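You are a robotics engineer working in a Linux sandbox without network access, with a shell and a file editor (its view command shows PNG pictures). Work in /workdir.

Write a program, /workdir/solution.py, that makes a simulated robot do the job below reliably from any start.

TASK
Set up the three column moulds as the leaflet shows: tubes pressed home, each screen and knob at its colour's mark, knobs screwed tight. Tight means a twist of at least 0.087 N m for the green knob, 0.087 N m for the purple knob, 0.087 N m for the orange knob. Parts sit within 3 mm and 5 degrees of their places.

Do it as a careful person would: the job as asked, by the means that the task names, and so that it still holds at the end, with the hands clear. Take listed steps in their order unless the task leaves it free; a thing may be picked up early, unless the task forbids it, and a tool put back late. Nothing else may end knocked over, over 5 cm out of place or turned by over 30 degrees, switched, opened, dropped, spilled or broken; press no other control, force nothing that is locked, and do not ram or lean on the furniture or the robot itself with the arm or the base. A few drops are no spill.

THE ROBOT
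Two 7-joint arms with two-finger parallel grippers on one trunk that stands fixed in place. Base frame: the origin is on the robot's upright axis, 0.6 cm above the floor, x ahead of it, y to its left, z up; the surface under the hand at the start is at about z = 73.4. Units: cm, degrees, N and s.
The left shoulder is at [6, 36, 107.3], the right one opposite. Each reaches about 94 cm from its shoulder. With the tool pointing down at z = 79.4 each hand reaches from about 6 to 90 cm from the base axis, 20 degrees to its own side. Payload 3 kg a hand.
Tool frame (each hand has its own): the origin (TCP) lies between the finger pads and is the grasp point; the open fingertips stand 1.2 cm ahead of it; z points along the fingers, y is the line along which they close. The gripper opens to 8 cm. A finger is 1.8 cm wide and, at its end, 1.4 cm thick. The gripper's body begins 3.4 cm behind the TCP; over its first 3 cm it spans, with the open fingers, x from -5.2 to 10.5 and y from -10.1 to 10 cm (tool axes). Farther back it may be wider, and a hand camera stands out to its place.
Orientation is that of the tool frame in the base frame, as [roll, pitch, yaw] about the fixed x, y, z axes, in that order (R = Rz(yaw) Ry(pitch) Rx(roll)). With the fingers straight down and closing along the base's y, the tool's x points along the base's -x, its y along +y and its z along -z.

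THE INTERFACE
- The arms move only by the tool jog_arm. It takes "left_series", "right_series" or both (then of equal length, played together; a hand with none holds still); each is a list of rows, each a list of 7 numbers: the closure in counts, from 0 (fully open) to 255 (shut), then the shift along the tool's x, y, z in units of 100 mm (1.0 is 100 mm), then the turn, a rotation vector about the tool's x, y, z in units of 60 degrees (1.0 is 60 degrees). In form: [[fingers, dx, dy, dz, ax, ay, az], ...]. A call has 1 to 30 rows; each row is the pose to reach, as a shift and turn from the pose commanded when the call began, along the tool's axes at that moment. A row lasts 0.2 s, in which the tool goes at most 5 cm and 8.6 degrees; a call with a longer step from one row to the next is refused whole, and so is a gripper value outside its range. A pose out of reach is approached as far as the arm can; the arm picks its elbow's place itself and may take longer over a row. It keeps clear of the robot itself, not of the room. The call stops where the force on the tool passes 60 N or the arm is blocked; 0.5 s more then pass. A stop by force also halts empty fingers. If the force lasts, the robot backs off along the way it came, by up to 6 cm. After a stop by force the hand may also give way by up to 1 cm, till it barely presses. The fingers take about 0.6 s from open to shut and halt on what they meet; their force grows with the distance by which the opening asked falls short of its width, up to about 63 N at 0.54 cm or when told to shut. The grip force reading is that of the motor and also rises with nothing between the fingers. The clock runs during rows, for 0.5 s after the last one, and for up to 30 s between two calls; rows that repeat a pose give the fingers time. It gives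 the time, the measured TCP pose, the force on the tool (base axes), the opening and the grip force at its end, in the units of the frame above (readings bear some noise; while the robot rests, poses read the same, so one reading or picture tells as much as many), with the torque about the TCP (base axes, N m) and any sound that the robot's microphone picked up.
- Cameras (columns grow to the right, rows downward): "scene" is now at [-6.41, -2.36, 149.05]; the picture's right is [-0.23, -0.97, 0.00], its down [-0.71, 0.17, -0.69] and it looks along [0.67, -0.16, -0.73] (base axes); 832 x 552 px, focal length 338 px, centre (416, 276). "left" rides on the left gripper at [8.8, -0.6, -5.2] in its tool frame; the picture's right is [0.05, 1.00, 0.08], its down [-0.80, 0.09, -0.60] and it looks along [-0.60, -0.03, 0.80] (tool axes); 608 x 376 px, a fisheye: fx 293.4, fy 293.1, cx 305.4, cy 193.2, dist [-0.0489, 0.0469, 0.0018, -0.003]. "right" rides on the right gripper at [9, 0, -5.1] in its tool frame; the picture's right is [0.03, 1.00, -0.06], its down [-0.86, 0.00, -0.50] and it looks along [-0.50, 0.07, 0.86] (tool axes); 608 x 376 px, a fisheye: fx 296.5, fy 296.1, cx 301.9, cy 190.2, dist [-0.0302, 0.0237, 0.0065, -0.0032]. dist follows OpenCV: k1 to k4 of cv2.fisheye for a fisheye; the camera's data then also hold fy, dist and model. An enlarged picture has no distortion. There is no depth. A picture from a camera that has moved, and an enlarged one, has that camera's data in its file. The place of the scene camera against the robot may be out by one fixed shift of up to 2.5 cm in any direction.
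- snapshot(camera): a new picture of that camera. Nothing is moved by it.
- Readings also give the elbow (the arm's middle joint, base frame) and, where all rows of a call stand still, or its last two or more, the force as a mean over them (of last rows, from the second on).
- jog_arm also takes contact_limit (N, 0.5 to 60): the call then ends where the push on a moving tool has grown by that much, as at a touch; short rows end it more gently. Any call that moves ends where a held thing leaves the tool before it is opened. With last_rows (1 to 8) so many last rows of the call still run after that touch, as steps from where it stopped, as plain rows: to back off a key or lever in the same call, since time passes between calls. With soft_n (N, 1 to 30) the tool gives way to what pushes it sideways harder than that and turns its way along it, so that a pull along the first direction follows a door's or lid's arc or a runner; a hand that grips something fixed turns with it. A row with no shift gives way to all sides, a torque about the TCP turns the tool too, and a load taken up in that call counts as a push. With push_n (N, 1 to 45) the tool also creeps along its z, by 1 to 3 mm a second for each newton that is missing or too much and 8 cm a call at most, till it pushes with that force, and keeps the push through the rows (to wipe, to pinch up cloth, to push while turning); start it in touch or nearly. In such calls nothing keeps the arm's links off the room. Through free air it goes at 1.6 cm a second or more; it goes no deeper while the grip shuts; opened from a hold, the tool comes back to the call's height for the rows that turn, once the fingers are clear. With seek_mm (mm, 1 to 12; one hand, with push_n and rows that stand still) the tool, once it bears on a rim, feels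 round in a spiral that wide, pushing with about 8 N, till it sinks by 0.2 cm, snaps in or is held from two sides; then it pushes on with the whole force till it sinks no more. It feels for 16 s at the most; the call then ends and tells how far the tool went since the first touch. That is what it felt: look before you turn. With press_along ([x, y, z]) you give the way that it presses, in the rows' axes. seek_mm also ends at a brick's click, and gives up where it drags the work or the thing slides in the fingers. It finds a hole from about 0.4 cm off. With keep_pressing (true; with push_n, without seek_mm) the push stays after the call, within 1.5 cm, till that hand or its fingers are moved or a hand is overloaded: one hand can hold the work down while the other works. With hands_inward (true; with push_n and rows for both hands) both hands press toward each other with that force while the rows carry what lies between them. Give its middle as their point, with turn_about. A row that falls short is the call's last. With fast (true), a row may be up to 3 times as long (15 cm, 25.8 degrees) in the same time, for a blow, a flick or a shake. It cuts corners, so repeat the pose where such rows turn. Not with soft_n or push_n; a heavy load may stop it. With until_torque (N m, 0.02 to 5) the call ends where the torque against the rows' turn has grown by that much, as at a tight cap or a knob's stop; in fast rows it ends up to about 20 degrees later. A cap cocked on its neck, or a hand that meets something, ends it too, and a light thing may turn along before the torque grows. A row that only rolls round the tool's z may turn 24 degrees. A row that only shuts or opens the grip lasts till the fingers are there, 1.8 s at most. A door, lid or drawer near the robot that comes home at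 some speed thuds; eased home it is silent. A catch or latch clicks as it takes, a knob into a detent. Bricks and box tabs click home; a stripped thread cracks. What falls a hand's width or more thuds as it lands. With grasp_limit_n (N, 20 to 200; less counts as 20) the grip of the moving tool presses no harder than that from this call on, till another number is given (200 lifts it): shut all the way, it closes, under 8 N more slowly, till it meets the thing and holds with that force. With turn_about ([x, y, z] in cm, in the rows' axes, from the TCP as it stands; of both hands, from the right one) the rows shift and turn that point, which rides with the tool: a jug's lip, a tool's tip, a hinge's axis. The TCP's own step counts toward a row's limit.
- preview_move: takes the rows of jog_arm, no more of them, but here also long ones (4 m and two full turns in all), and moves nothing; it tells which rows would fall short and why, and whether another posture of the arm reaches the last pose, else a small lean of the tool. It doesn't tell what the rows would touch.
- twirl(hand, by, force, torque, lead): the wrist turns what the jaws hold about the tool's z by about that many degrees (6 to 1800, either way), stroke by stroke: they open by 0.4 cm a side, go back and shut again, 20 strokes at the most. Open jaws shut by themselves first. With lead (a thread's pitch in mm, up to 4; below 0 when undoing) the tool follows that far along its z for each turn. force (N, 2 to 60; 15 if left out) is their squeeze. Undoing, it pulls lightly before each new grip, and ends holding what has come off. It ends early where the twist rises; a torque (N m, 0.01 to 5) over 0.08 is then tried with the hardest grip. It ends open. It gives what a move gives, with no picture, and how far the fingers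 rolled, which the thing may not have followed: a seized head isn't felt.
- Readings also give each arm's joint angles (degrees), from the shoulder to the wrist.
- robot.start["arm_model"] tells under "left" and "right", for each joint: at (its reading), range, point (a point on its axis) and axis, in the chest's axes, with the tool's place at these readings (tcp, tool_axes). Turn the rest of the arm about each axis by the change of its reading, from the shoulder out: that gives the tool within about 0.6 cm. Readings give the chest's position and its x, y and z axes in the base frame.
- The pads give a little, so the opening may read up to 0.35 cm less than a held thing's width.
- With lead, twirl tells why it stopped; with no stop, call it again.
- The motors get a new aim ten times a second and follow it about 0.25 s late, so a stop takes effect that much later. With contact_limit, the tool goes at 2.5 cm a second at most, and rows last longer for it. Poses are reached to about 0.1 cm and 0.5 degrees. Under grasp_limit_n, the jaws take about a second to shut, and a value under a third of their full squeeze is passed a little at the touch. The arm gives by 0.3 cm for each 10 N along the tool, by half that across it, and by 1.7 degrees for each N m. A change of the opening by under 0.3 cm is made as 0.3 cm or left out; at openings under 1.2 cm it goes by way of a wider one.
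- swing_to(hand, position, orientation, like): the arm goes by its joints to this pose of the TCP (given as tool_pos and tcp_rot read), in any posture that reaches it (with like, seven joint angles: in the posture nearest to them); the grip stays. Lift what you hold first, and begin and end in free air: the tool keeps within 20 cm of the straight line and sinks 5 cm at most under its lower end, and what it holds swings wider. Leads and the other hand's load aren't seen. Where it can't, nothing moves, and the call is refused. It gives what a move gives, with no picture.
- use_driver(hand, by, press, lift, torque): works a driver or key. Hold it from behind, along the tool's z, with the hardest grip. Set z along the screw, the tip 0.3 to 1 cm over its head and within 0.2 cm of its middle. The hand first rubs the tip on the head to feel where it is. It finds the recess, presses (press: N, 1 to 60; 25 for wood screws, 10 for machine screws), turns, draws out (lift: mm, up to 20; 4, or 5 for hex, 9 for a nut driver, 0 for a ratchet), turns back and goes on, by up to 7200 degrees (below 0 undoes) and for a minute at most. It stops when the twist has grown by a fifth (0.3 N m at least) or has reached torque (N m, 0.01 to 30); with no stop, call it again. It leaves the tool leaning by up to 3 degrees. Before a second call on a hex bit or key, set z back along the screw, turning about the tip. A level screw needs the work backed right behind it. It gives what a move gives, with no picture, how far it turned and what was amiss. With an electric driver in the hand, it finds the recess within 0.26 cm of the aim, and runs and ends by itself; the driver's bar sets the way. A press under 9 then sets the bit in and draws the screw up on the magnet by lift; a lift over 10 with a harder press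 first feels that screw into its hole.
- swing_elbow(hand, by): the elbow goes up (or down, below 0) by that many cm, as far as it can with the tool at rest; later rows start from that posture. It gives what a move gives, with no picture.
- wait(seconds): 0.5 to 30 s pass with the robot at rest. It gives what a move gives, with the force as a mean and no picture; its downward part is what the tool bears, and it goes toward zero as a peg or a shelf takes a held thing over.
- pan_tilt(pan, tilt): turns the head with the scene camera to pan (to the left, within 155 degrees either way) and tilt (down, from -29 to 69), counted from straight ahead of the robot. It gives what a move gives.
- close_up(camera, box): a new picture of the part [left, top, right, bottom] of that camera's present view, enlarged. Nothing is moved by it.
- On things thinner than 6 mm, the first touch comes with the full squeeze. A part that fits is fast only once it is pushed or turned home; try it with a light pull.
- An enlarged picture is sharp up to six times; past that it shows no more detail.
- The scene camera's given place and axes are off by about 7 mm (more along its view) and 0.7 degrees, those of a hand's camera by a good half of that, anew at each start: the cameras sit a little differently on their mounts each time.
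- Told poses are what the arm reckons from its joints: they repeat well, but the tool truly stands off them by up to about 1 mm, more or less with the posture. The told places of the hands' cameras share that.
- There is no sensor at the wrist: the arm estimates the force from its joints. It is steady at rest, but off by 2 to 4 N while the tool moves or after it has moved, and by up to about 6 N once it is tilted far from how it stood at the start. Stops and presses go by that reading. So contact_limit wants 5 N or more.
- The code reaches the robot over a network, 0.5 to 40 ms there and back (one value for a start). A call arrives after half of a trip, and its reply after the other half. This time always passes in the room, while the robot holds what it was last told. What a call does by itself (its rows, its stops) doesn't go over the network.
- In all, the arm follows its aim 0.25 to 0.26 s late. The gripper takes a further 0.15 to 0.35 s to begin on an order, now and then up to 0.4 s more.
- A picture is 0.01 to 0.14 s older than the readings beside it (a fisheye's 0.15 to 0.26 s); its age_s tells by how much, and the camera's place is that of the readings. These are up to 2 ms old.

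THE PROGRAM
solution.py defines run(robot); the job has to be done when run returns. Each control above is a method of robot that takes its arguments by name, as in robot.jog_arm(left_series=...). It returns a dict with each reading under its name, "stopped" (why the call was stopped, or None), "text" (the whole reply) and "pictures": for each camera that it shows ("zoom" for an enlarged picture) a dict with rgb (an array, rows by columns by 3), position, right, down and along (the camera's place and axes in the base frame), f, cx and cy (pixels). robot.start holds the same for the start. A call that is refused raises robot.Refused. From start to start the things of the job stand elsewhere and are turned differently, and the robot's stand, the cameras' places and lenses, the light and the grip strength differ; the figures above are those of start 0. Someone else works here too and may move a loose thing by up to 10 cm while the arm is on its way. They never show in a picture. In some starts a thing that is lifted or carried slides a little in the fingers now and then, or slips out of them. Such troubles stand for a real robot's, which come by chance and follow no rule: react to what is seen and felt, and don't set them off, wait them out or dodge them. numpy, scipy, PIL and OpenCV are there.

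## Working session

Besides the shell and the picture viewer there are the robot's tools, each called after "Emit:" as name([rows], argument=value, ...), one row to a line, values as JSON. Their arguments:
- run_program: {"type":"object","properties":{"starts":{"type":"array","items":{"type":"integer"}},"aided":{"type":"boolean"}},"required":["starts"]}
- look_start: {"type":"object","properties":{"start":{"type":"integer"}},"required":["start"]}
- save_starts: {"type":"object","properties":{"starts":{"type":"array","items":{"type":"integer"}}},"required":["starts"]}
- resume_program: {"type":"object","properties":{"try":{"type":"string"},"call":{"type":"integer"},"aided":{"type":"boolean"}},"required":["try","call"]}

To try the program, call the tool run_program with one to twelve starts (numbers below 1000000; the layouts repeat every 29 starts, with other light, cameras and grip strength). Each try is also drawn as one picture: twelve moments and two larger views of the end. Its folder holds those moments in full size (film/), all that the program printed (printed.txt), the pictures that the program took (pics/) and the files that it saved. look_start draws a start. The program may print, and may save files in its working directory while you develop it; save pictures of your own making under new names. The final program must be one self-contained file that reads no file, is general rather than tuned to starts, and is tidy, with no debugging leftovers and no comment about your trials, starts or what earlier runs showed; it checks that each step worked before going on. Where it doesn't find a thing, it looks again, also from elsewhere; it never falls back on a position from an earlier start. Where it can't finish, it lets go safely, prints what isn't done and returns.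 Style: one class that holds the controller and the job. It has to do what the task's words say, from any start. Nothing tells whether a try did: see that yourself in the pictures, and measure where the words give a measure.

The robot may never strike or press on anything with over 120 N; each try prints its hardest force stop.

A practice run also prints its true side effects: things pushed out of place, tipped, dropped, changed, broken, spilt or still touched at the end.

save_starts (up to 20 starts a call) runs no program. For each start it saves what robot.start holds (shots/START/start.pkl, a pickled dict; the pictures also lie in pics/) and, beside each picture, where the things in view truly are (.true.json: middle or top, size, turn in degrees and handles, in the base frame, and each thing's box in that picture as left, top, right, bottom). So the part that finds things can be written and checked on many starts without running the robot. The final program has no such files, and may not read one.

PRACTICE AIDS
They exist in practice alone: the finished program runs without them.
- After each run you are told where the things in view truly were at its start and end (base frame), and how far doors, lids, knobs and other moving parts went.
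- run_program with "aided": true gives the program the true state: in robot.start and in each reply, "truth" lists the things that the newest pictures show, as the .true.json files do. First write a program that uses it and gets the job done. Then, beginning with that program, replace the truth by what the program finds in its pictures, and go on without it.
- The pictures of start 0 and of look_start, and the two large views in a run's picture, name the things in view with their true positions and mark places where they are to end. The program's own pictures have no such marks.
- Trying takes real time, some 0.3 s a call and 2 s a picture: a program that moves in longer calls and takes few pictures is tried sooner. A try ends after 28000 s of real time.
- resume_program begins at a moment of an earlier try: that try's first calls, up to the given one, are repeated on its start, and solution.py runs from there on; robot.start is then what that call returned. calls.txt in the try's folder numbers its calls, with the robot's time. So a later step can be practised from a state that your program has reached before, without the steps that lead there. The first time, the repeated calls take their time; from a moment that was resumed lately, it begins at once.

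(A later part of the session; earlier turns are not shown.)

```bash
cd /workdir && cat src/a_head.py
```

```text
"""Sets up the three column moulds: cups, tubes, screens, guides and knobs, in the leaflet's order.

Lengths are in cm, angles in degrees, forces in N, twists in N m. A pose is a 4 x 4 matrix. Every part is
round: its own frame has the origin in the middle of its underside and z along its axis.
"""
import itertools
from collections import Counter
from types import SimpleNamespace as Record

import cv2
import numpy as np
from scipy.optimize import least_squares
from scipy.spatial import cKDTree
from scipy.spatial.transform import Rotation

# The kit at its nominal size; the actual size is measured on the base plate.
# rims: circular edges (radius, z); walls: cylinders seen in outline (radius, z from, z to);
# solids: what blocks the view (inner radius, outer radius, z from, z to); paint: where its colour shows.
SHAPES = {
    "ring": dict(radius=3.6, height=2.5, paint=(3.4, 2.5), walls=[],
                 rims=[(3.6, 2.5), (3.16, 2.5), (3.6, 1.6), (2.96, 1.6)],
                 solids=[(2.96, 3.6, 1.6, 2.3), (3.16, 3.6, 2.2, 2.5)]),
    "cup": dict(radius=2.91, height=2.6, paint=(1.6, 1.3), walls=[(2.91, 0.15, 2.6)],
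                rims=[(2.91, 2.6), (2.54, 2.42), (2.91, 0.13)],
                solids=[(2.54, 2.91, 0.13, 2.42), (2.73, 2.91, 2.3, 2.6), (-1, 2.91, 0.13, 0.5)]),
    "tube": dict(radius=2.5, height=11.5, paint=(1.5, 6.0), walls=[(2.5, 0.2, 11.3)],
                 rims=[(2.48, 11.45), (2.3, 11.5), (2.49, 0.05)], solids=[(2.3, 2.48, 0.05, 11.45)]),
    "screen": dict(radius=2.14, height=16.5, paint=(0.25, 1.2), walls=[(0.3, 2.5, 16.3), (0.55, 0.6, 1.9)],
                   rims=[(2.14, 0.5), (1.89, 0.5), (2.14, 0.0), (0.3, 15.3), (0.205, 16.5)],
                   solids=[(1.89, 2.14, 0, 0.5), (-1, 0.55, 0, 2.0), (-1, 0.3, 0, 16.4)]),
    "guide": dict(radius=2.91, height=2.0, paint=(2.55, 1.25), walls=[(2.91, 0, 1.3), (0.9, 1.3, 2.0)],
                  rims=[(2.91, 1.3), (2.15, 1.3), (2.91, 0.0), (0.9, 2.0), (0.36, 2.0)],
                  solids=[(2.15, 2.91, 0.9, 1.3), (2.56, 2.91, 0, 1.0), (0.36, 0.9, 0.9, 2.0)]),
    "knob": dict(radius=1.37, height=2.5, paint=(0.6, 1.8), walls=[(1.37, 1.2, 2.2), (0.8, 0, 1.2)],
                 rims=[(1.37, 2.2), (1.07, 2.5), (1.37, 1.2), (0.8, 0.0)],
                 solids=[(-1, 1.37, 1.2, 2.2), (-1, 1.07, 2.1, 2.5), (-1, 0.8, 0, 1.3)]),
}
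# seat: height of the fitted part over the table; entry: how much higher it first meets the column;
# play: how far off the column's axis it may look when it is home; width: where the fingers take it;
# grips: heights on its axis for the grasp point, the best first; falls: the tilts at which it rests after a fall.
STEPS = {
    "cup": Record(seat=1.6, entry=0.9, play=0.3, width=5.82, grips=(2.6, 1.8, 0.8), falls=(90, 180, 12, 24)),
    "tube": Record(seat=2.1, entry=2.1, play=0.4, width=5.0, grips=(10.2, 2.5), falls=(90,)),
    "screen": Record(seat=2.05, entry=11.55, play=0.5, width=0.6, grips=(14.9, 10.0, 5.0), falls=(96.5,)),
    "guide": Record(seat=12.7, entry=5.9, play=0.45, width=5.82, grips=(1.7, 0.3), falls=(180, 12, 24)),
    "knob": Record(seat=18.25, entry=0.4, play=1.2, width=2.7, grips=(2.0, 0.8), falls=(64, 180, 90)),
}
COLOURED = ("screen", "knob")
HUES = {"green": (-0.13, 0.77, -0.63), "purple": (0.16, -0.77, 0.62), "orange": (0.62, 0.15, -0.77)}
PLATE = Record(front=-6.5, back=4.8, side=15.4, top=1.6, label=-5.2, spacing=10.0)
THREAD = Record(pitch=0.1, travel=0.66, tight=0.087)
TABLE_HEIGHT = 73.9
WORK_AREA = Record(x=(43.0, 105.0), y=(-70.0, 38.0))

# How far the palm lies behind the grasp point; the gripper's body and camera as boxes (two corners) in the tool frame.
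PALM = 3.35
HAND_BOXES = [((-2.4, -10.3, -6.0), (2.4, 10.3, -PALM)), ((-3.2, -10.3, -11.0), (3.2, 10.3, -5.0)),
              ((-5.2, -2.4, -9.5), (0.0, 2.4, -5.4)), ((7.2, -2.7, -8.5), (11.7, 2.7, -3.5)),
              ((0.0, -2.7, -13.0), (11.7, 2.7, -6.5))]
FULL_GAP = 8.0
HOVER = 5.5
ARM_RADIUS = 5.5
ARM_GIVE = 0.06
LEANS = (0, 6, 12, 18, 25, 30, 35, 40, 45, 56, 75, 90, 100, 112, 125, 135, 145, 160, 180)
AZIMUTH_STEP = 7.5
# How much of its margins the hand may give up to get at an awkward part: at first, and as a last resort.
SQUEEZE, LAST_SQUEEZE = 0.35, 1.0
# Poses in free air (position, azimuth, lean): out of the way, and next to where the hands pass a part.
PARKING = {"left": ((38, 62, 112), 35, 0), "right": ((28, -72, 112), -55, 0)}
MEETING = {"left": ((57, 4, 112), 0, 0), "right": ((57, -4, 112), 0, 0)}
# Where each hand looks at the plate from to calibrate its camera: place against the plate, azimuth, lean.
VIEWPOINTS = {
    "right": [((-9, -12, 23), 0, 0), ((-10, -8, 23), 100, 0), ((-20, 0, 25), 10, 24),
              ((-9, 10, 23), 0, 0), ((-10, 4, 23), -65, 0), ((-16, 0, 24), 0, -22)],
    "left": [((-16, 6, 22), 45, 0), ((-8, 6, 24), 0, 24), ((-8, 6, 24), -45, 24),
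             ((-12, 14, 22), -135, 0), ((-8, 18, 22), -165, 0)],
}
UP = np.array([0.0, 0.0, 1.0])


class Setback(Exception):
    """A step did not work; the message says which."""


def frame(position=(0, 0, 0), turn=(0, 0, 0)):
    """The pose, or stack of poses, with this position and rotation vector."""
    position, turn = np.broadcast_arrays(np.asarray(position, float), np.radians(turn))
    pose = np.tile(np.eye(4), position.shape[:-1] + (1, 1))
    pose[..., :3, :3] = Rotation.from_rotvec(turn.reshape(-1, 3).copy()).as_matrix().reshape(turn.shape + (3,))
    pose[..., :3, 3] = position
    return pose


def apply(pose, points):
    return np.asarray(points) @ np.swapaxes(pose[..., :3, :3], -1, -2) + (
        pose[:3, 3] if pose.ndim == 2 else pose[:, None, :3, 3])


def raised(pose, height):
    return frame(np.multiply.outer(height, UP)) @ pose


def unit(vectors):
    return vectors / (np.linalg.norm(vectors, axis=-1, keepdims=True) + 1e-12)


def angle_between(a, b):
    return np.degrees(np.arccos(np.clip((unit(a) * unit(b)).sum(-1), -1, 1)))


def tilt_of(pose):
    return angle_between(pose[..., :3, 2], UP)


def turn_onto(a, b):
    """The shortest rotation vector that takes direction a to direction b."""
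    return unit(np.cross(a, b)) * angle_between(a, b)


def wrapped(angle):
    return (angle + 180) % 360 - 180


def turn_of(pose):
    return np.degrees(Rotation.from_matrix(pose[..., :3, :3]).as_rotvec())


def grid(*axes):
    return np.stack(np.meshgrid(*axes, indexing="ij"), -1).reshape(-1, len(axes)).astype(float)


def span(half, step):
    return step * np.arange(-round(half / step), round(half / step) + 1)


def circle(radius, height, count=12, start=0.0):
    angle = start + np.linspace(0, 2 * np.pi, count, endpoint=False)
    return np.c_[radius * np.cos(angle), radius * np.sin(angle), np.full(count, height)]


def scaled_shape(kind, size):
    return Record(**{name: np.asarray(value, float) * size for name, value in SHAPES[kind].items()})
```

```bash
cd /workdir && sed -n 330,805p src/d_job.py
```

```text
            back = 12 * unit(self.arms[hand].shoulder - tool[:3, 3]) + max(self.table + 32 - tool[2, 3], 0) * UP
            self.swing(hand, frame(back) @ tool)
            self.park(hand)

    def release(self, hand, gap):
        if self.held and self.held.hand == hand:
            self.held.part.pose = self.tool(hand) @ self.held.pose
            self.held = None
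        self.set_fingers(hand, gap)
        self.follow(hand, straight(self.tool(hand), raised(self.tool(hand), HOVER), 1.5))

    # Planning

    def choose_move(self, kind, seats):
        """The easiest way to fit one part; failing that, to bring it within reach or to clear the way to it.

        Parts that the growing columns are about to shut off are fetched first.
        """
        move = first_roomy(self.fetches([part for part in self.loose if self.gets_shut_off(part, kind)]))
        if move:
            return move
        parts = [part for part in self.loose if part.kind == kind and any(fits(part, seat) for seat in seats)]
        moves = [self.plan_move(part, [(self.home_of(kind, seat), seat) for seat in seats if fits(part, seat)])
                 for part in parts]
        moves = sorted(filter(None, moves), key=lambda one: one.cost)
        move = first_roomy(itertools.chain(moves, self.fetches(parts)))
        if not move:
            raise Setback(f"there is no clear way to take a {kind}" if parts else f"a {kind} is missing")
        return move

    def gets_shut_off(self, part, kind):
        columns = [apply(self.home_of(kind, seat), surface(kind, self.size)) for seat in self.seats]
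        obstacles = np.vstack([self.obstacles(*self.loose)] + columns)
        return all(self.pick_stances(hand, part, part.pose, obstacles).room.max() < 0.4 for hand in self.arms)

    def fetches(self, parts):
        """Moves that stand one of the parts on a free spot, then moves that take a neighbour out of its way."""
        for part, keep_free in itertools.chain([(part, []) for part in parts], *map(self.hindrances, parts)):
            spots = self.free_spots(part, keep_free)
            move = self.plan_move(part, [(frame(spot), None) for spot in spots]) or self.plan_shift(part, spots)
            if move:
                yield move

    def plan_shift(self, part, spots):
        """A move that lays a fallen part down elsewhere, turned at random, for a better grasp there; or None."""
        if part.pose[2, 2] > 0.8:
            return None
        rests = lying_poses(part.kind, self.size, [180 if part.pose[2, 2] < -0.8 else STEPS[part.kind].falls[0]])
        move = self.plan_move(part, [(frame(spot) @ self.chance.choice(rests), None) for spot in spots])
        if not move and part.kind == "knob":
            # A knob is about as long as it is wide, so the fingers can take it from any side.
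            middle = axis_of(part, self.size).mean(0)
            move = self.plan_move(part, [(frame(spot - 0.5 * UP), None) for spot in spots], frame(middle - 1.7 * UP))
        return move

    def hindrances(self, part):
        """The loose parts that stand in the way of this part's best grasp, each with points that mark that way."""
        options = {hand: self.pick_stances(hand, part, part.pose, self.obstacles(*self.loose)) for hand in self.arms}
        hand = min(options, key=lambda name: options[name].cost.min())
        arm, k, gap = self.arms[hand], options[hand].cost.argmin(), self.gap_for(part.kind, picking=True)
        if np.isfinite(options[hand].cost).any():
            tools = raised(options[hand].tools.reshape(-1, 4, 4)[k], np.array([0, HOVER]))
            lane = [*apply(tools[0], circle(9, -8)), *posture(arm, tools).balls[0]]
            needed = min(options[hand].room.flat[k], 0) - 0.01
            for other in self.loose:
                if other is not part and room(arm, tools, gap, self.points_of(other), self.table).min() < needed:
                    yield other, lane

    def pick_stances(self, hand, part, pose, obstacles):
        squeeze = LAST_SQUEEZE if self.setbacks > 1 else SQUEEZE
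        return stances(self.arms[hand], pose, grasps_for(part.kind, self.size), (0, HOVER),
                       self.gap_for(part.kind, picking=True), obstacles, self.table, 60, squeeze)

    def plan_move(self, part, goals, taken_as=None):
        """The cheapest hands, grasp and goal (pose, seat or None) for a part, or None."""
        grasps, best = grasps_for(part.kind, self.size), None
        origins, fallen = [part.pose if taken_as is None else taken_as], part.pose[2, 2] < 0.8
        if part.kind == "tube" and fallen:
            origins.append(part.pose @ frame(SHAPES["tube"]["height"] * self.size * UP, (0, 180, 0)))
        pairs = itertools.product(self.arms, self.arms) if fallen else zip(self.arms, self.arms)
        for (picker, placer), origin in itertools.product(pairs, origins):
            picks, holds = self.pick_stances(picker, part, origin, self.obstacles(part)), grasps
            picks.cost += self.variation(picks.cost.shape) + 3 * (placer == "left")
            if placer != picker:
                picks.cost += np.where(leave_top_free(part.kind, self.size, grasps), 6, np.inf)[:, None]
                holds = np.tile((grasps[0, 0], 0), (len(grasps), 1))
            makeshift = holds[:, 0] != grasps[0, 0]
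            for rank, (goal, seat) in enumerate(goals):
                usable = np.flatnonzero(np.isfinite(picks.cost).any(1) & ~(makeshift & bool(seat)))
                obstacles = self.obstacles(part, *(seat.parts.values() if seat else ()))
                taken = box_distance(raised(goal, [0.2]), part_boxes(part.kind, self.size), obstacles) < 0
                if taken or not len(usable):
                    continue
                places = stances(self.arms[placer], goal, holds[usable], self.rises_for(part.kind, seat),
                                 self.gap_for(part.kind, picking=False), obstacles, self.table, 26 if seat else 60)
                places.cost += self.variation(places.cost.shape)
                costs = picks.cost[usable].min(1) + 1.5 * places.cost.min(1) + 2 * makeshift[usable]
                k = costs.argmin()
                cost = costs[k] + (0 if seat else 0.5 * rank)
                if cost < (best.cost if best else np.inf):
                    stance = usable[k], picks.cost[usable[k]].argmin()
                    best = Record(cost=cost, picker=picker, placer=placer, part=part, origin=origin, goal=goal,
                                  seat=seat, lean=grasps[usable[k], 1], pick=picks.tools[stance],
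                                  room=picks.room[stance], place=places.tools[k, places.cost[k].argmin()])
        return best

    def variation(self, shape):
        """Random costs that grow with each setback in a row, so that a failed move is not simply repeated."""
        return self.chance.random(shape) * min(self.setbacks, 4) ** 2 / 2

    def plan_stroke(self, seat):
        """The hand, first tool pose and angle of the best clear stroke round a knob."""
        pose = self.home_of("knob", seat)
        grasps = grid([1.7 * self.size], [sign * lean for lean in LEANS if lean < 40 for sign in (-1, 1)])
        best = Record(cost=np.inf)
        for hand, arm in self.arms.items():
            around = stances(arm, pose, grasps, (0, HOVER), self.gap_for("knob", picking=False),
                             self.obstacles(*seat.parts.values()), self.table, 40)
            for angle in range(45, 271, 15):
                least = np.min([np.roll(around.room, k, axis=1) for k in range(int(angle / AZIMUTH_STEP) + 1)], axis=0)
                costs = 600 / angle + abs(grasps[:, 1:]) / 8 + 1.5 * np.clip(1.5 - least, 0, 2) ** 2 + (hand == "left")
                costs[(least <= 0) | (grasps[:, 1:] != 0) & (angle > 195)] = np.inf
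                k = np.unravel_index(costs.argmin(), costs.shape)
                if costs[k] < best.cost:
                    best = Record(cost=costs[k], hand=hand, tool=around.tools[k], angle=angle)
        if best.cost == np.inf:
            raise Setback(f"there is no room to turn the {seat.colour} knob")
        return best

    def free_spots(self, part, keep_free=()):
        """Places on the bare table that the right hand reaches, the roomiest first, then some for both hands."""
        obstacles = np.vstack([self.obstacles(part), *keep_free])
        tall = np.vstack([obstacles[obstacles[:, 2] > self.table + 6.5], np.zeros(3)])
        clear, clear_above = (cKDTree(points[:, :2]).query(self.bare[:, :2])[0] for points in (obstacles, tall))
        reach, left_reach, carry = (np.linalg.norm((self.bare - start)[:, :2], axis=1) for start in
                                    (self.arms["right"].shoulder, self.arms["left"].shoulder, part.pose[:3, 3]))
        near_edge = cKDTree(self.bare).query(self.bare - (8, 0, 0))[0]
        merit = 20 + np.minimum(clear, 8) + (np.minimum(clear_above, 14) - near_edge) / 2
        merit -= abs(reach - 62) / 6 + carry / 12
        merit[(clear < SHAPES[part.kind]["radius"] + 1.5) | (reach > 75) | (carry < 5) & (part.pose[2, 2] > 0.8)] = 0
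        places = frame(self.bare)
        return [pose[:3, 3] for pose in peaks(merit, places, 5, 7) + peaks(merit * (left_reach < 75), places, 3, 7)]

    def home_of(self, kind, seat):
        return frame(seat.position + STEPS[kind].seat * self.size * UP)

    def heights_for(self, kind, seat):
        """How far over its goal a part first meets the column, and from how far over it the hand looks."""
        entry = STEPS[kind].entry * self.size if seat else 0
        return entry, entry + (4.5 if kind == "guide" or not seat else 3.0)

    def rises_for(self, kind, seat):
        return (0, HOVER, self.heights_for(kind, seat)[1])

    def gap_for(self, kind, picking):
        return min(STEPS[kind].width * self.size + (2.2 if picking else 1.3), FULL_GAP)

    def fitted(self):
        return [part for seat in self.seats for part in seat.parts.values()]

    def parts(self):
        return self.loose + self.fitted()

    def points_of(self, part):
        return apply(part.pose, surface(part.kind, self.size))

    def obstacles(self, *ignored):
        return np.vstack([self.fixtures] + [self.points_of(part) for part in self.parts()
                                            if not any(part is other for other in ignored)])

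    # Seeing

    def find_seats(self):
        """Finds the base plate, calibrates the cameras on its rings and reads the colour marks."""
        for hand in self.arms:
            self.park(hand)
        self.call("pan_tilt", pan=-12, tilt=42)
        self.call("wait", seconds=0.5)
        self.lenses["scene"] = self.call("snapshot", camera="scene")["pictures"]["scene"]
        for middle in grid((78, 62, 94), (-16, 4, -36), [self.table]):
            view = self.look("scene", middle + grid((-15, 15), (-28, 28), (0, 3)))
            plate = find_plate(view, middle, (14, 26), self.size)
            if plate is not None:
                break
        else:
            raise Setback("the base plate was not found")
        seen = [("scene", view, ring_poses(*plate, self.size))]
        eye = view.pose[:3, 3]
        size = self.size * (eye[2] - self.table) / (eye[2] - plate[2])
        guess = np.r_[eye + (plate[:3] - eye) * size / self.size, plate[3], size]
        for hand, viewpoints in VIEWPOINTS.items():
            for offset, azimuth, lean in viewpoints:
                self.follow(hand, sweep(self.arms[hand], self.tool(hand), pointing(guess[:3] + offset, azimuth, lean)))
                view = self.look(hand, guess[:3] + grid((-7, 7), (-17, 17), [2]))
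                plate = find_plate(view, guess[:3], (8, 18), size)
                if plate is not None:
                    seen.append((hand, view, ring_poses(*plate, size)))
            self.park(hand)
        if len(seen) < 4:
            raise Setback("the hands' cameras did not find the base plate")
        plate, corrections = calibrate(seen, guess)
        self.corrections.update(corrections)
        self.table, self.size = plate[2], plate[4]
        self.log_calibration(seen, plate)  #dev
        rings = ring_poses(*plate)
        self.plate = rings[1]
        view = self.look("scene", apply(rings, grid((PLATE.front, PLATE.back), (-4, 4), [PLATE.top])).reshape(-1, 3))
        label = grid(PLATE.label + span(0.6, 0.2), span(2.3, 0.2), [PLATE.top])
        tones = [tone_at(view, points) for points in apply(rings, label)]
        colours = max(itertools.permutations(HUES), key=lambda order: sum(map(hue_match, tones, order)))
        self.log('colours', colours, [round(hue_match(t, c), 2) for t, c in zip(tones, colours)])  #dev
        self.seats = [Record(position=ring[:3, 3], colour=colour, parts={}, pressed=False, tight=False, tries=0)
                      for ring, colour in zip(rings, colours)]

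    def survey(self):
        """Finds all parts that are not fitted yet: from the head, then from the hands while some are missing."""
        wanted = Counter((kind, seat.colour if kind in COLOURED else None)
                         for seat in self.seats for kind in STEPS if kind not in seat.parts)
        tiles = grid(np.linspace(*WORK_AREA.x, 5)[1::2], np.linspace(*WORK_AREA.y, 9)[1::2], [self.table])
        half = (tiles[-1] - tiles[0])[:2] / (2, 6) + 0.5
        extent = grid((-half[0] - 1, half[0] + 1), (-half[1] - 2, half[1] + 2), (0, 12))
        sightings = [found for seat in self.seats if next_kind(seat) in self.dropped for found in self.find_on(seat)]

        def search(view, tile, kinds, fallen):
            step = 0.45 if fallen else 0.3
            spots = self.resting_points(tile + grid(span(half[0], step), span(half[1], step), [0]))
            if fallen and self.bare is not None:
                spots = spots[cKDTree(self.bare).query(spots)[0] < 7]
            for kind in kinds if len(spots) else ():
                view.blockers = self.blockers("scene", *self.loose)
                rests = lying_poses(kind, self.size, STEPS[kind].falls if fallen else [0])
                sightings.extend(found for found in find_parts(view, kind, self.size, spots, rests, step)
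                                 if not overlaps(found, self.fitted(), self.size))
            self.loose = self.sort_out(sightings, wanted)
            return {kind for kind, _ in wanted - Counter((part.kind, part.colour) for part in self.loose)}

        views = [self.look("scene", tile + extent) for tile in tiles]
        missing = set()
        for view, tile in zip(views, tiles):
            missing = search(view, tile, {kind for kind, _ in wanted}, fallen=False)
        suspects = missing | self.dropped & {kind for kind, _ in wanted}
        for view, tile in zip(views, tiles):
            missing = search(view, tile, suspects, fallen=True)
        if self.bare is None:
            self.map_fixtures()
        for tile in tiles:
            if not missing:
                break
            hand = "left" if tile[1] > 10 else "right"
            outward = (tile - self.arms[hand].shoulder) * (1, 1, 0)
            place = tile - unit(outward) * max(10, np.linalg.norm(outward) - 70) + 30 * UP
            try:
                self.travel(hand, pointing(place, np.degrees(np.arctan2(outward[1], outward[0])), 0))
            except Setback:
                continue
            view = self.look(hand, tile + extent)
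            search(view, tile, missing, fallen=False)
            missing = search(view, tile, missing, fallen=True)
        self.log_survey(missing)  #dev
        for seat, part in itertools.product(self.seats, self.loose):
            if self.sits_home(part, seat) and (part.kind != "tube" or seat.pressed):
                seat.parts[part.kind] = part
                self.loose = [other for other in self.loose if other is not part]

    def resting_points(self, spots):
        """The spots, lifted onto the plate where they lie within it."""
        x, y, _ = apply(np.linalg.inv(self.plate), spots).T
        on_plate = (x > PLATE.front) & (x < PLATE.back) & (abs(y) < PLATE.side)
        return spots + np.outer(on_plate, PLATE.top * self.size * UP)

    def sort_out(self, sightings, wanted):
        """The best sightings that do not overlap each other, as many of each sort as are wanted."""
        def trust(sighting):
            axis = axis_of(sighting, self.size)
            doubts = sum(abs(axis_of(part, self.size) - axis).max() < 1
                         for part in self.doubted if part.kind == sighting.kind)
            off_table = self.bare is not None and cKDTree(self.bare[:, :2]).query(axis[0, :2])[0] > 7
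            return sighting.support - 0.1 * doubts - 0.2 * off_table

        distinct = []
        for sighting in sorted(sightings, key=lambda one: (0.4 - trust(one)) * one.length ** 0.7):
            if trust(sighting) > 0.36 and not overlaps(sighting, distinct, self.size):
                distinct.append(sighting)
        distinct.sort(key=trust, reverse=True)
        return [part for sort, count in wanted.items()
                for part in [one for one in distinct if (one.kind, one.colour) == sort][:count]]

    def map_fixtures(self):
        """Notes the plate, the leaflet and whatever else stands on the table, and where the table is bare."""
        across, along = np.linspace(PLATE.front, PLATE.back, 8), np.linspace(-PLATE.side, PLATE.side, 21)
        plate = apply(self.plate, grid(across, along, [PLATE.top]))
        view = self.look("scene", grid((WORK_AREA.x[0], 170), (WORK_AREA.y[0] - 5, WORK_AREA.y[1] + 10), [self.table]))
        known = [self.points_of(part) for part in self.parts()] + [np.vstack([plate + UP, plate - PLATE.top * UP])]
        self.bare, walls = map_table(view, self.table, known)
        self.fixtures = np.vstack([plate, walls[in_work_area(walls, 8)]])

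    def find_loose(self, camera, part):
        return self.examine(camera, part, table_spread(part.kind, part.pose, 0.7))

    def find_fitted(self, camera, seat):
        """The sighting of a mould's next part in its place, or None."""
        part = self.next_part(seat)
        found = self.examine(camera, part, (STEPS[part.kind].play / 2,) * 2 + (0, 0, 0, 0))
        return found if found and self.sits_home(found, seat) else None

    def find_on(self, seat):
        """What the head sees of a mould's next part, in its place or caught on the way there."""
        found = self.find_fitted("scene", seat) or self.examine("scene", self.next_part(seat, 0.8),
                                                                (0.1, 0.1, 0.4, 4, 4, 0))
        return [found] if found else []

    def next_part(self, seat, height=0.0):
        kind = next_kind(seat)
        return Record(kind=kind, colour=seat.colour if kind in COLOURED else None,
                      pose=raised(self.home_of(kind, seat), height))

    def sits_home(self, part, seat):
        miss = part.pose[:3, 3] - self.home_of(part.kind, seat)[:3, 3]
        return (part.kind == next_kind(seat) and np.linalg.norm(miss) < STEPS[part.kind].play
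                and tilt_of(part.pose) < 3)

    def examine(self, camera, part, spread):
        """A close look at a part: its sighting near where it is thought to be, or None."""
        shape = scaled_shape(part.kind, self.size)
        view = self.look(camera, (self.points_of(part)[:, None] + circle(2 * spread[0] + 0.5, 0, 4)).reshape(-1, 3))
        view.blockers = self.blockers(camera, part)
        found = locate(view, shape, part.pose, spread)
        found.kind, found.colour = part.kind, part.colour
        self.log_fit('examine ' + part.kind, found, part.pose)  #dev
        return found if is_convincing(found) else None

    def blockers(self, camera, *ignored):
        """What may hide a part from a camera: the other parts and that hand's fingers."""
        parts = self.parts() + ([self.held.part] if self.held else [])
        blockers = [(part.pose, scaled_shape(part.kind, self.size).solids) for part in parts
                    if not any(part is other for other in ignored)]
        if camera in self.arms:
            for side in (-1, 1):
                finger = self.tool(camera) @ frame((0, side * (self.gap(camera) / 2 + 0.9), 0))
                blockers.append((finger, [(-1, 1.25, -3.4, 1.25)]))
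        return blockers

    def look(self, camera, points):
        """An enlarged picture that takes in the points."""
        lens = self.lenses[camera]
        pose = told_pose(lens)
        if camera in self.arms:
            self.call("wait", seconds=0.5)
            pose = self.tool(camera) @ self.mounts[camera]
        box = picture_box(lens, pose @ self.corrections[camera], points)
        return make_view(self.call("close_up", camera=camera, box=box)["pictures"]["zoom"], self.corrections[camera])

    # Moving

    def call(self, control, **arguments):
        try:
            reply = getattr(self.robot, control)(**arguments)
        except self.robot.Refused as refusal:
            raise Setback(f"{control} was refused ({refusal})") from refusal
        self.state.update(reply)
        self.snaps += any("heard" in line and "snap" in line for line in reply["text"].splitlines())
        self.log_call(control, reply)  #dev
        return reply

    def tool(self, hand):
        turn = Rotation.from_euler("xyz", self.state[f"{hand}_tcp_rot"], degrees=True)
        return frame(self.state[f"{hand}_tool_pos"], turn.as_rotvec(degrees=True))

    def gap(self, hand):
        return self.state[f"{hand}_finger_gap"]

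    def force(self, hand):
        return self.state[f"{hand}_ft_force"][2]

    def twist(self, hand):
        return self.state[f"{hand}_wrist_torque"][2]

    def jog(self, hand, rows, **options):
        """Runs rows of shifts and turns; gives the reason if they were stopped."""
        closure = round(255 * (1 - float(self.openings[hand]) / FULL_GAP))
        series = [[closure, *row] for row in (rows / np.repeat((10, 60), 3)).tolist()]
        stopped = self.call("jog_arm", **{f"{hand}_series": series}, **options)["stopped"]
        if self.held and self.held.hand == hand:
            kind = self.held.part.kind
            if "left the tool" in (stopped or "") or self.gap(hand) < 0.35 * STEPS[kind].width:
                self.held = None
                self.dropped.add(kind)
                raise Setback(f"the {kind} slipped out of the fingers")
        return stopped

    def jog_through(self, hand, poses, **options):
        for some in np.array_split(within_reach(self.arms[hand], poses), (len(poses) + 23) // 24):
            steps = np.linalg.inv(self.tool(hand)) @ some
            stopped = self.jog(hand, np.c_[steps[:, :3, 3], turn_of(steps)], **options)
            if stopped or np.linalg.norm(self.tool(hand)[:3, 3] - some[-1, :3, 3]) > 1.2:
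                return stopped or "it fell short"
        return None

    def follow(self, hand, poses):
        stopped = self.jog_through(hand, poses)
        if stopped:
            raise Setback(f"the {hand} arm stopped, as {stopped}")

    def settle(self, hand, goal, within=0.05):
        """Goes straight to a pose nearby, and corrects what is left over."""
        for _ in range(2):
            miss = np.linalg.inv(self.tool(hand)) @ goal
            if max(np.linalg.norm(miss[:3, 3]), np.linalg.norm(turn_of(miss)[:2]) / 6) > within:
                self.follow(hand, np.vstack([straight(self.tool(hand), goal, 1.2), [goal]]))

    def feel_toward(self, hand, goal, beyond=0.0):
        """Goes down to a pose, or so far beyond it, till it meets something; gives the height that is left.

        The force reading drifts, so an early touch counts only if it comes again at the same height.
        """
        left = np.inf
        for _ in range(4):
            self.jog_through(hand, straight(self.tool(hand), raised(goal, -beyond), 0.3), contact_limit=8)
            before, left = left, self.tool(hand)[2, 3] - goal[2, 3]
            if left > 0.25: self.log_state(hand, 'early touch %.2f' % left)  #dev
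            if left < 0.25 or before - left < 0.15:
                break
        return left

    def push(self, hand, rows, force, **options):
        self.jog(hand, rows, push_n=force, press_along=(-self.tool(hand)[2, :3]).tolist(), **options)

    def unload(self, hand, idle):
        """Takes back what the arm has given under a downward push."""
        back = max(self.force(hand) - idle, 0) * ARM_GIVE * self.tool(hand)[2, :3]
        self.jog(hand, np.outer((1, 1), np.r_[back, 0, 0, 0]))

    def set_fingers(self, hand, gap, **options):
        self.openings[hand] = gap
        self.jog(hand, np.zeros((1, 6)), **options)

    def travel(self, hand, goal):
        """Takes a hand to a pose along a clear way, with the other hand out of the way."""
        self.park(other_hand(hand))
        if self.has_drifted(hand) and not self.held:
            self.park(hand)
        self.follow(hand, self.way_to(hand, goal))

    def way_to(self, hand, goal):
        holding = self.held and self.held.hand == hand
        load = (part_boxes(self.held.part.kind, self.size), self.held.pose) if holding else None
        path = route(self.arms[hand], self.tool(hand), goal, max(self.gap(hand), self.openings[hand]),
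                     self.obstacles(), self.table, load)
        if path is None:
            raise Setback(f"there is no clear way for the {hand} hand")
        return path

    def is_parked(self, hand):
        return np.linalg.norm(self.tool(hand)[:3, 3] - PARKING[hand][0]) < 3

    def has_drifted(self, hand):
        """Whether the upper arm has rolled out of the elbow-up posture that the planning assumes."""
        return abs(self.state[f"{hand}_joint angles"][2] - easy_angles(self.arms[hand], self.tool(hand))[2]) > 32

    def park(self, hand):
        goal = pointing(*PARKING[hand])
        if not self.is_parked(hand) and self.tool(hand)[2, 3] < goal[2, 3] - 2:
            self.follow(hand, self.way_to(hand, goal))
        if not self.is_parked(hand) or self.has_drifted(hand):
            self.swing(hand, goal)

    def swing(self, hand, goal):
        """Goes through free air to a pose, in the elbow-up posture."""
        self.call("swing_to", hand=hand, position=goal[:3, 3].tolist(), like=easy_angles(self.arms[hand], goal),
                  orientation=Rotation.from_matrix(goal[:3, :3]).as_euler("xyz", degrees=True).tolist())
        self.log_state(hand, 'swung')  #dev
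#DEVMETHODS


def run(robot):
    MouldSetter(robot).run()
```

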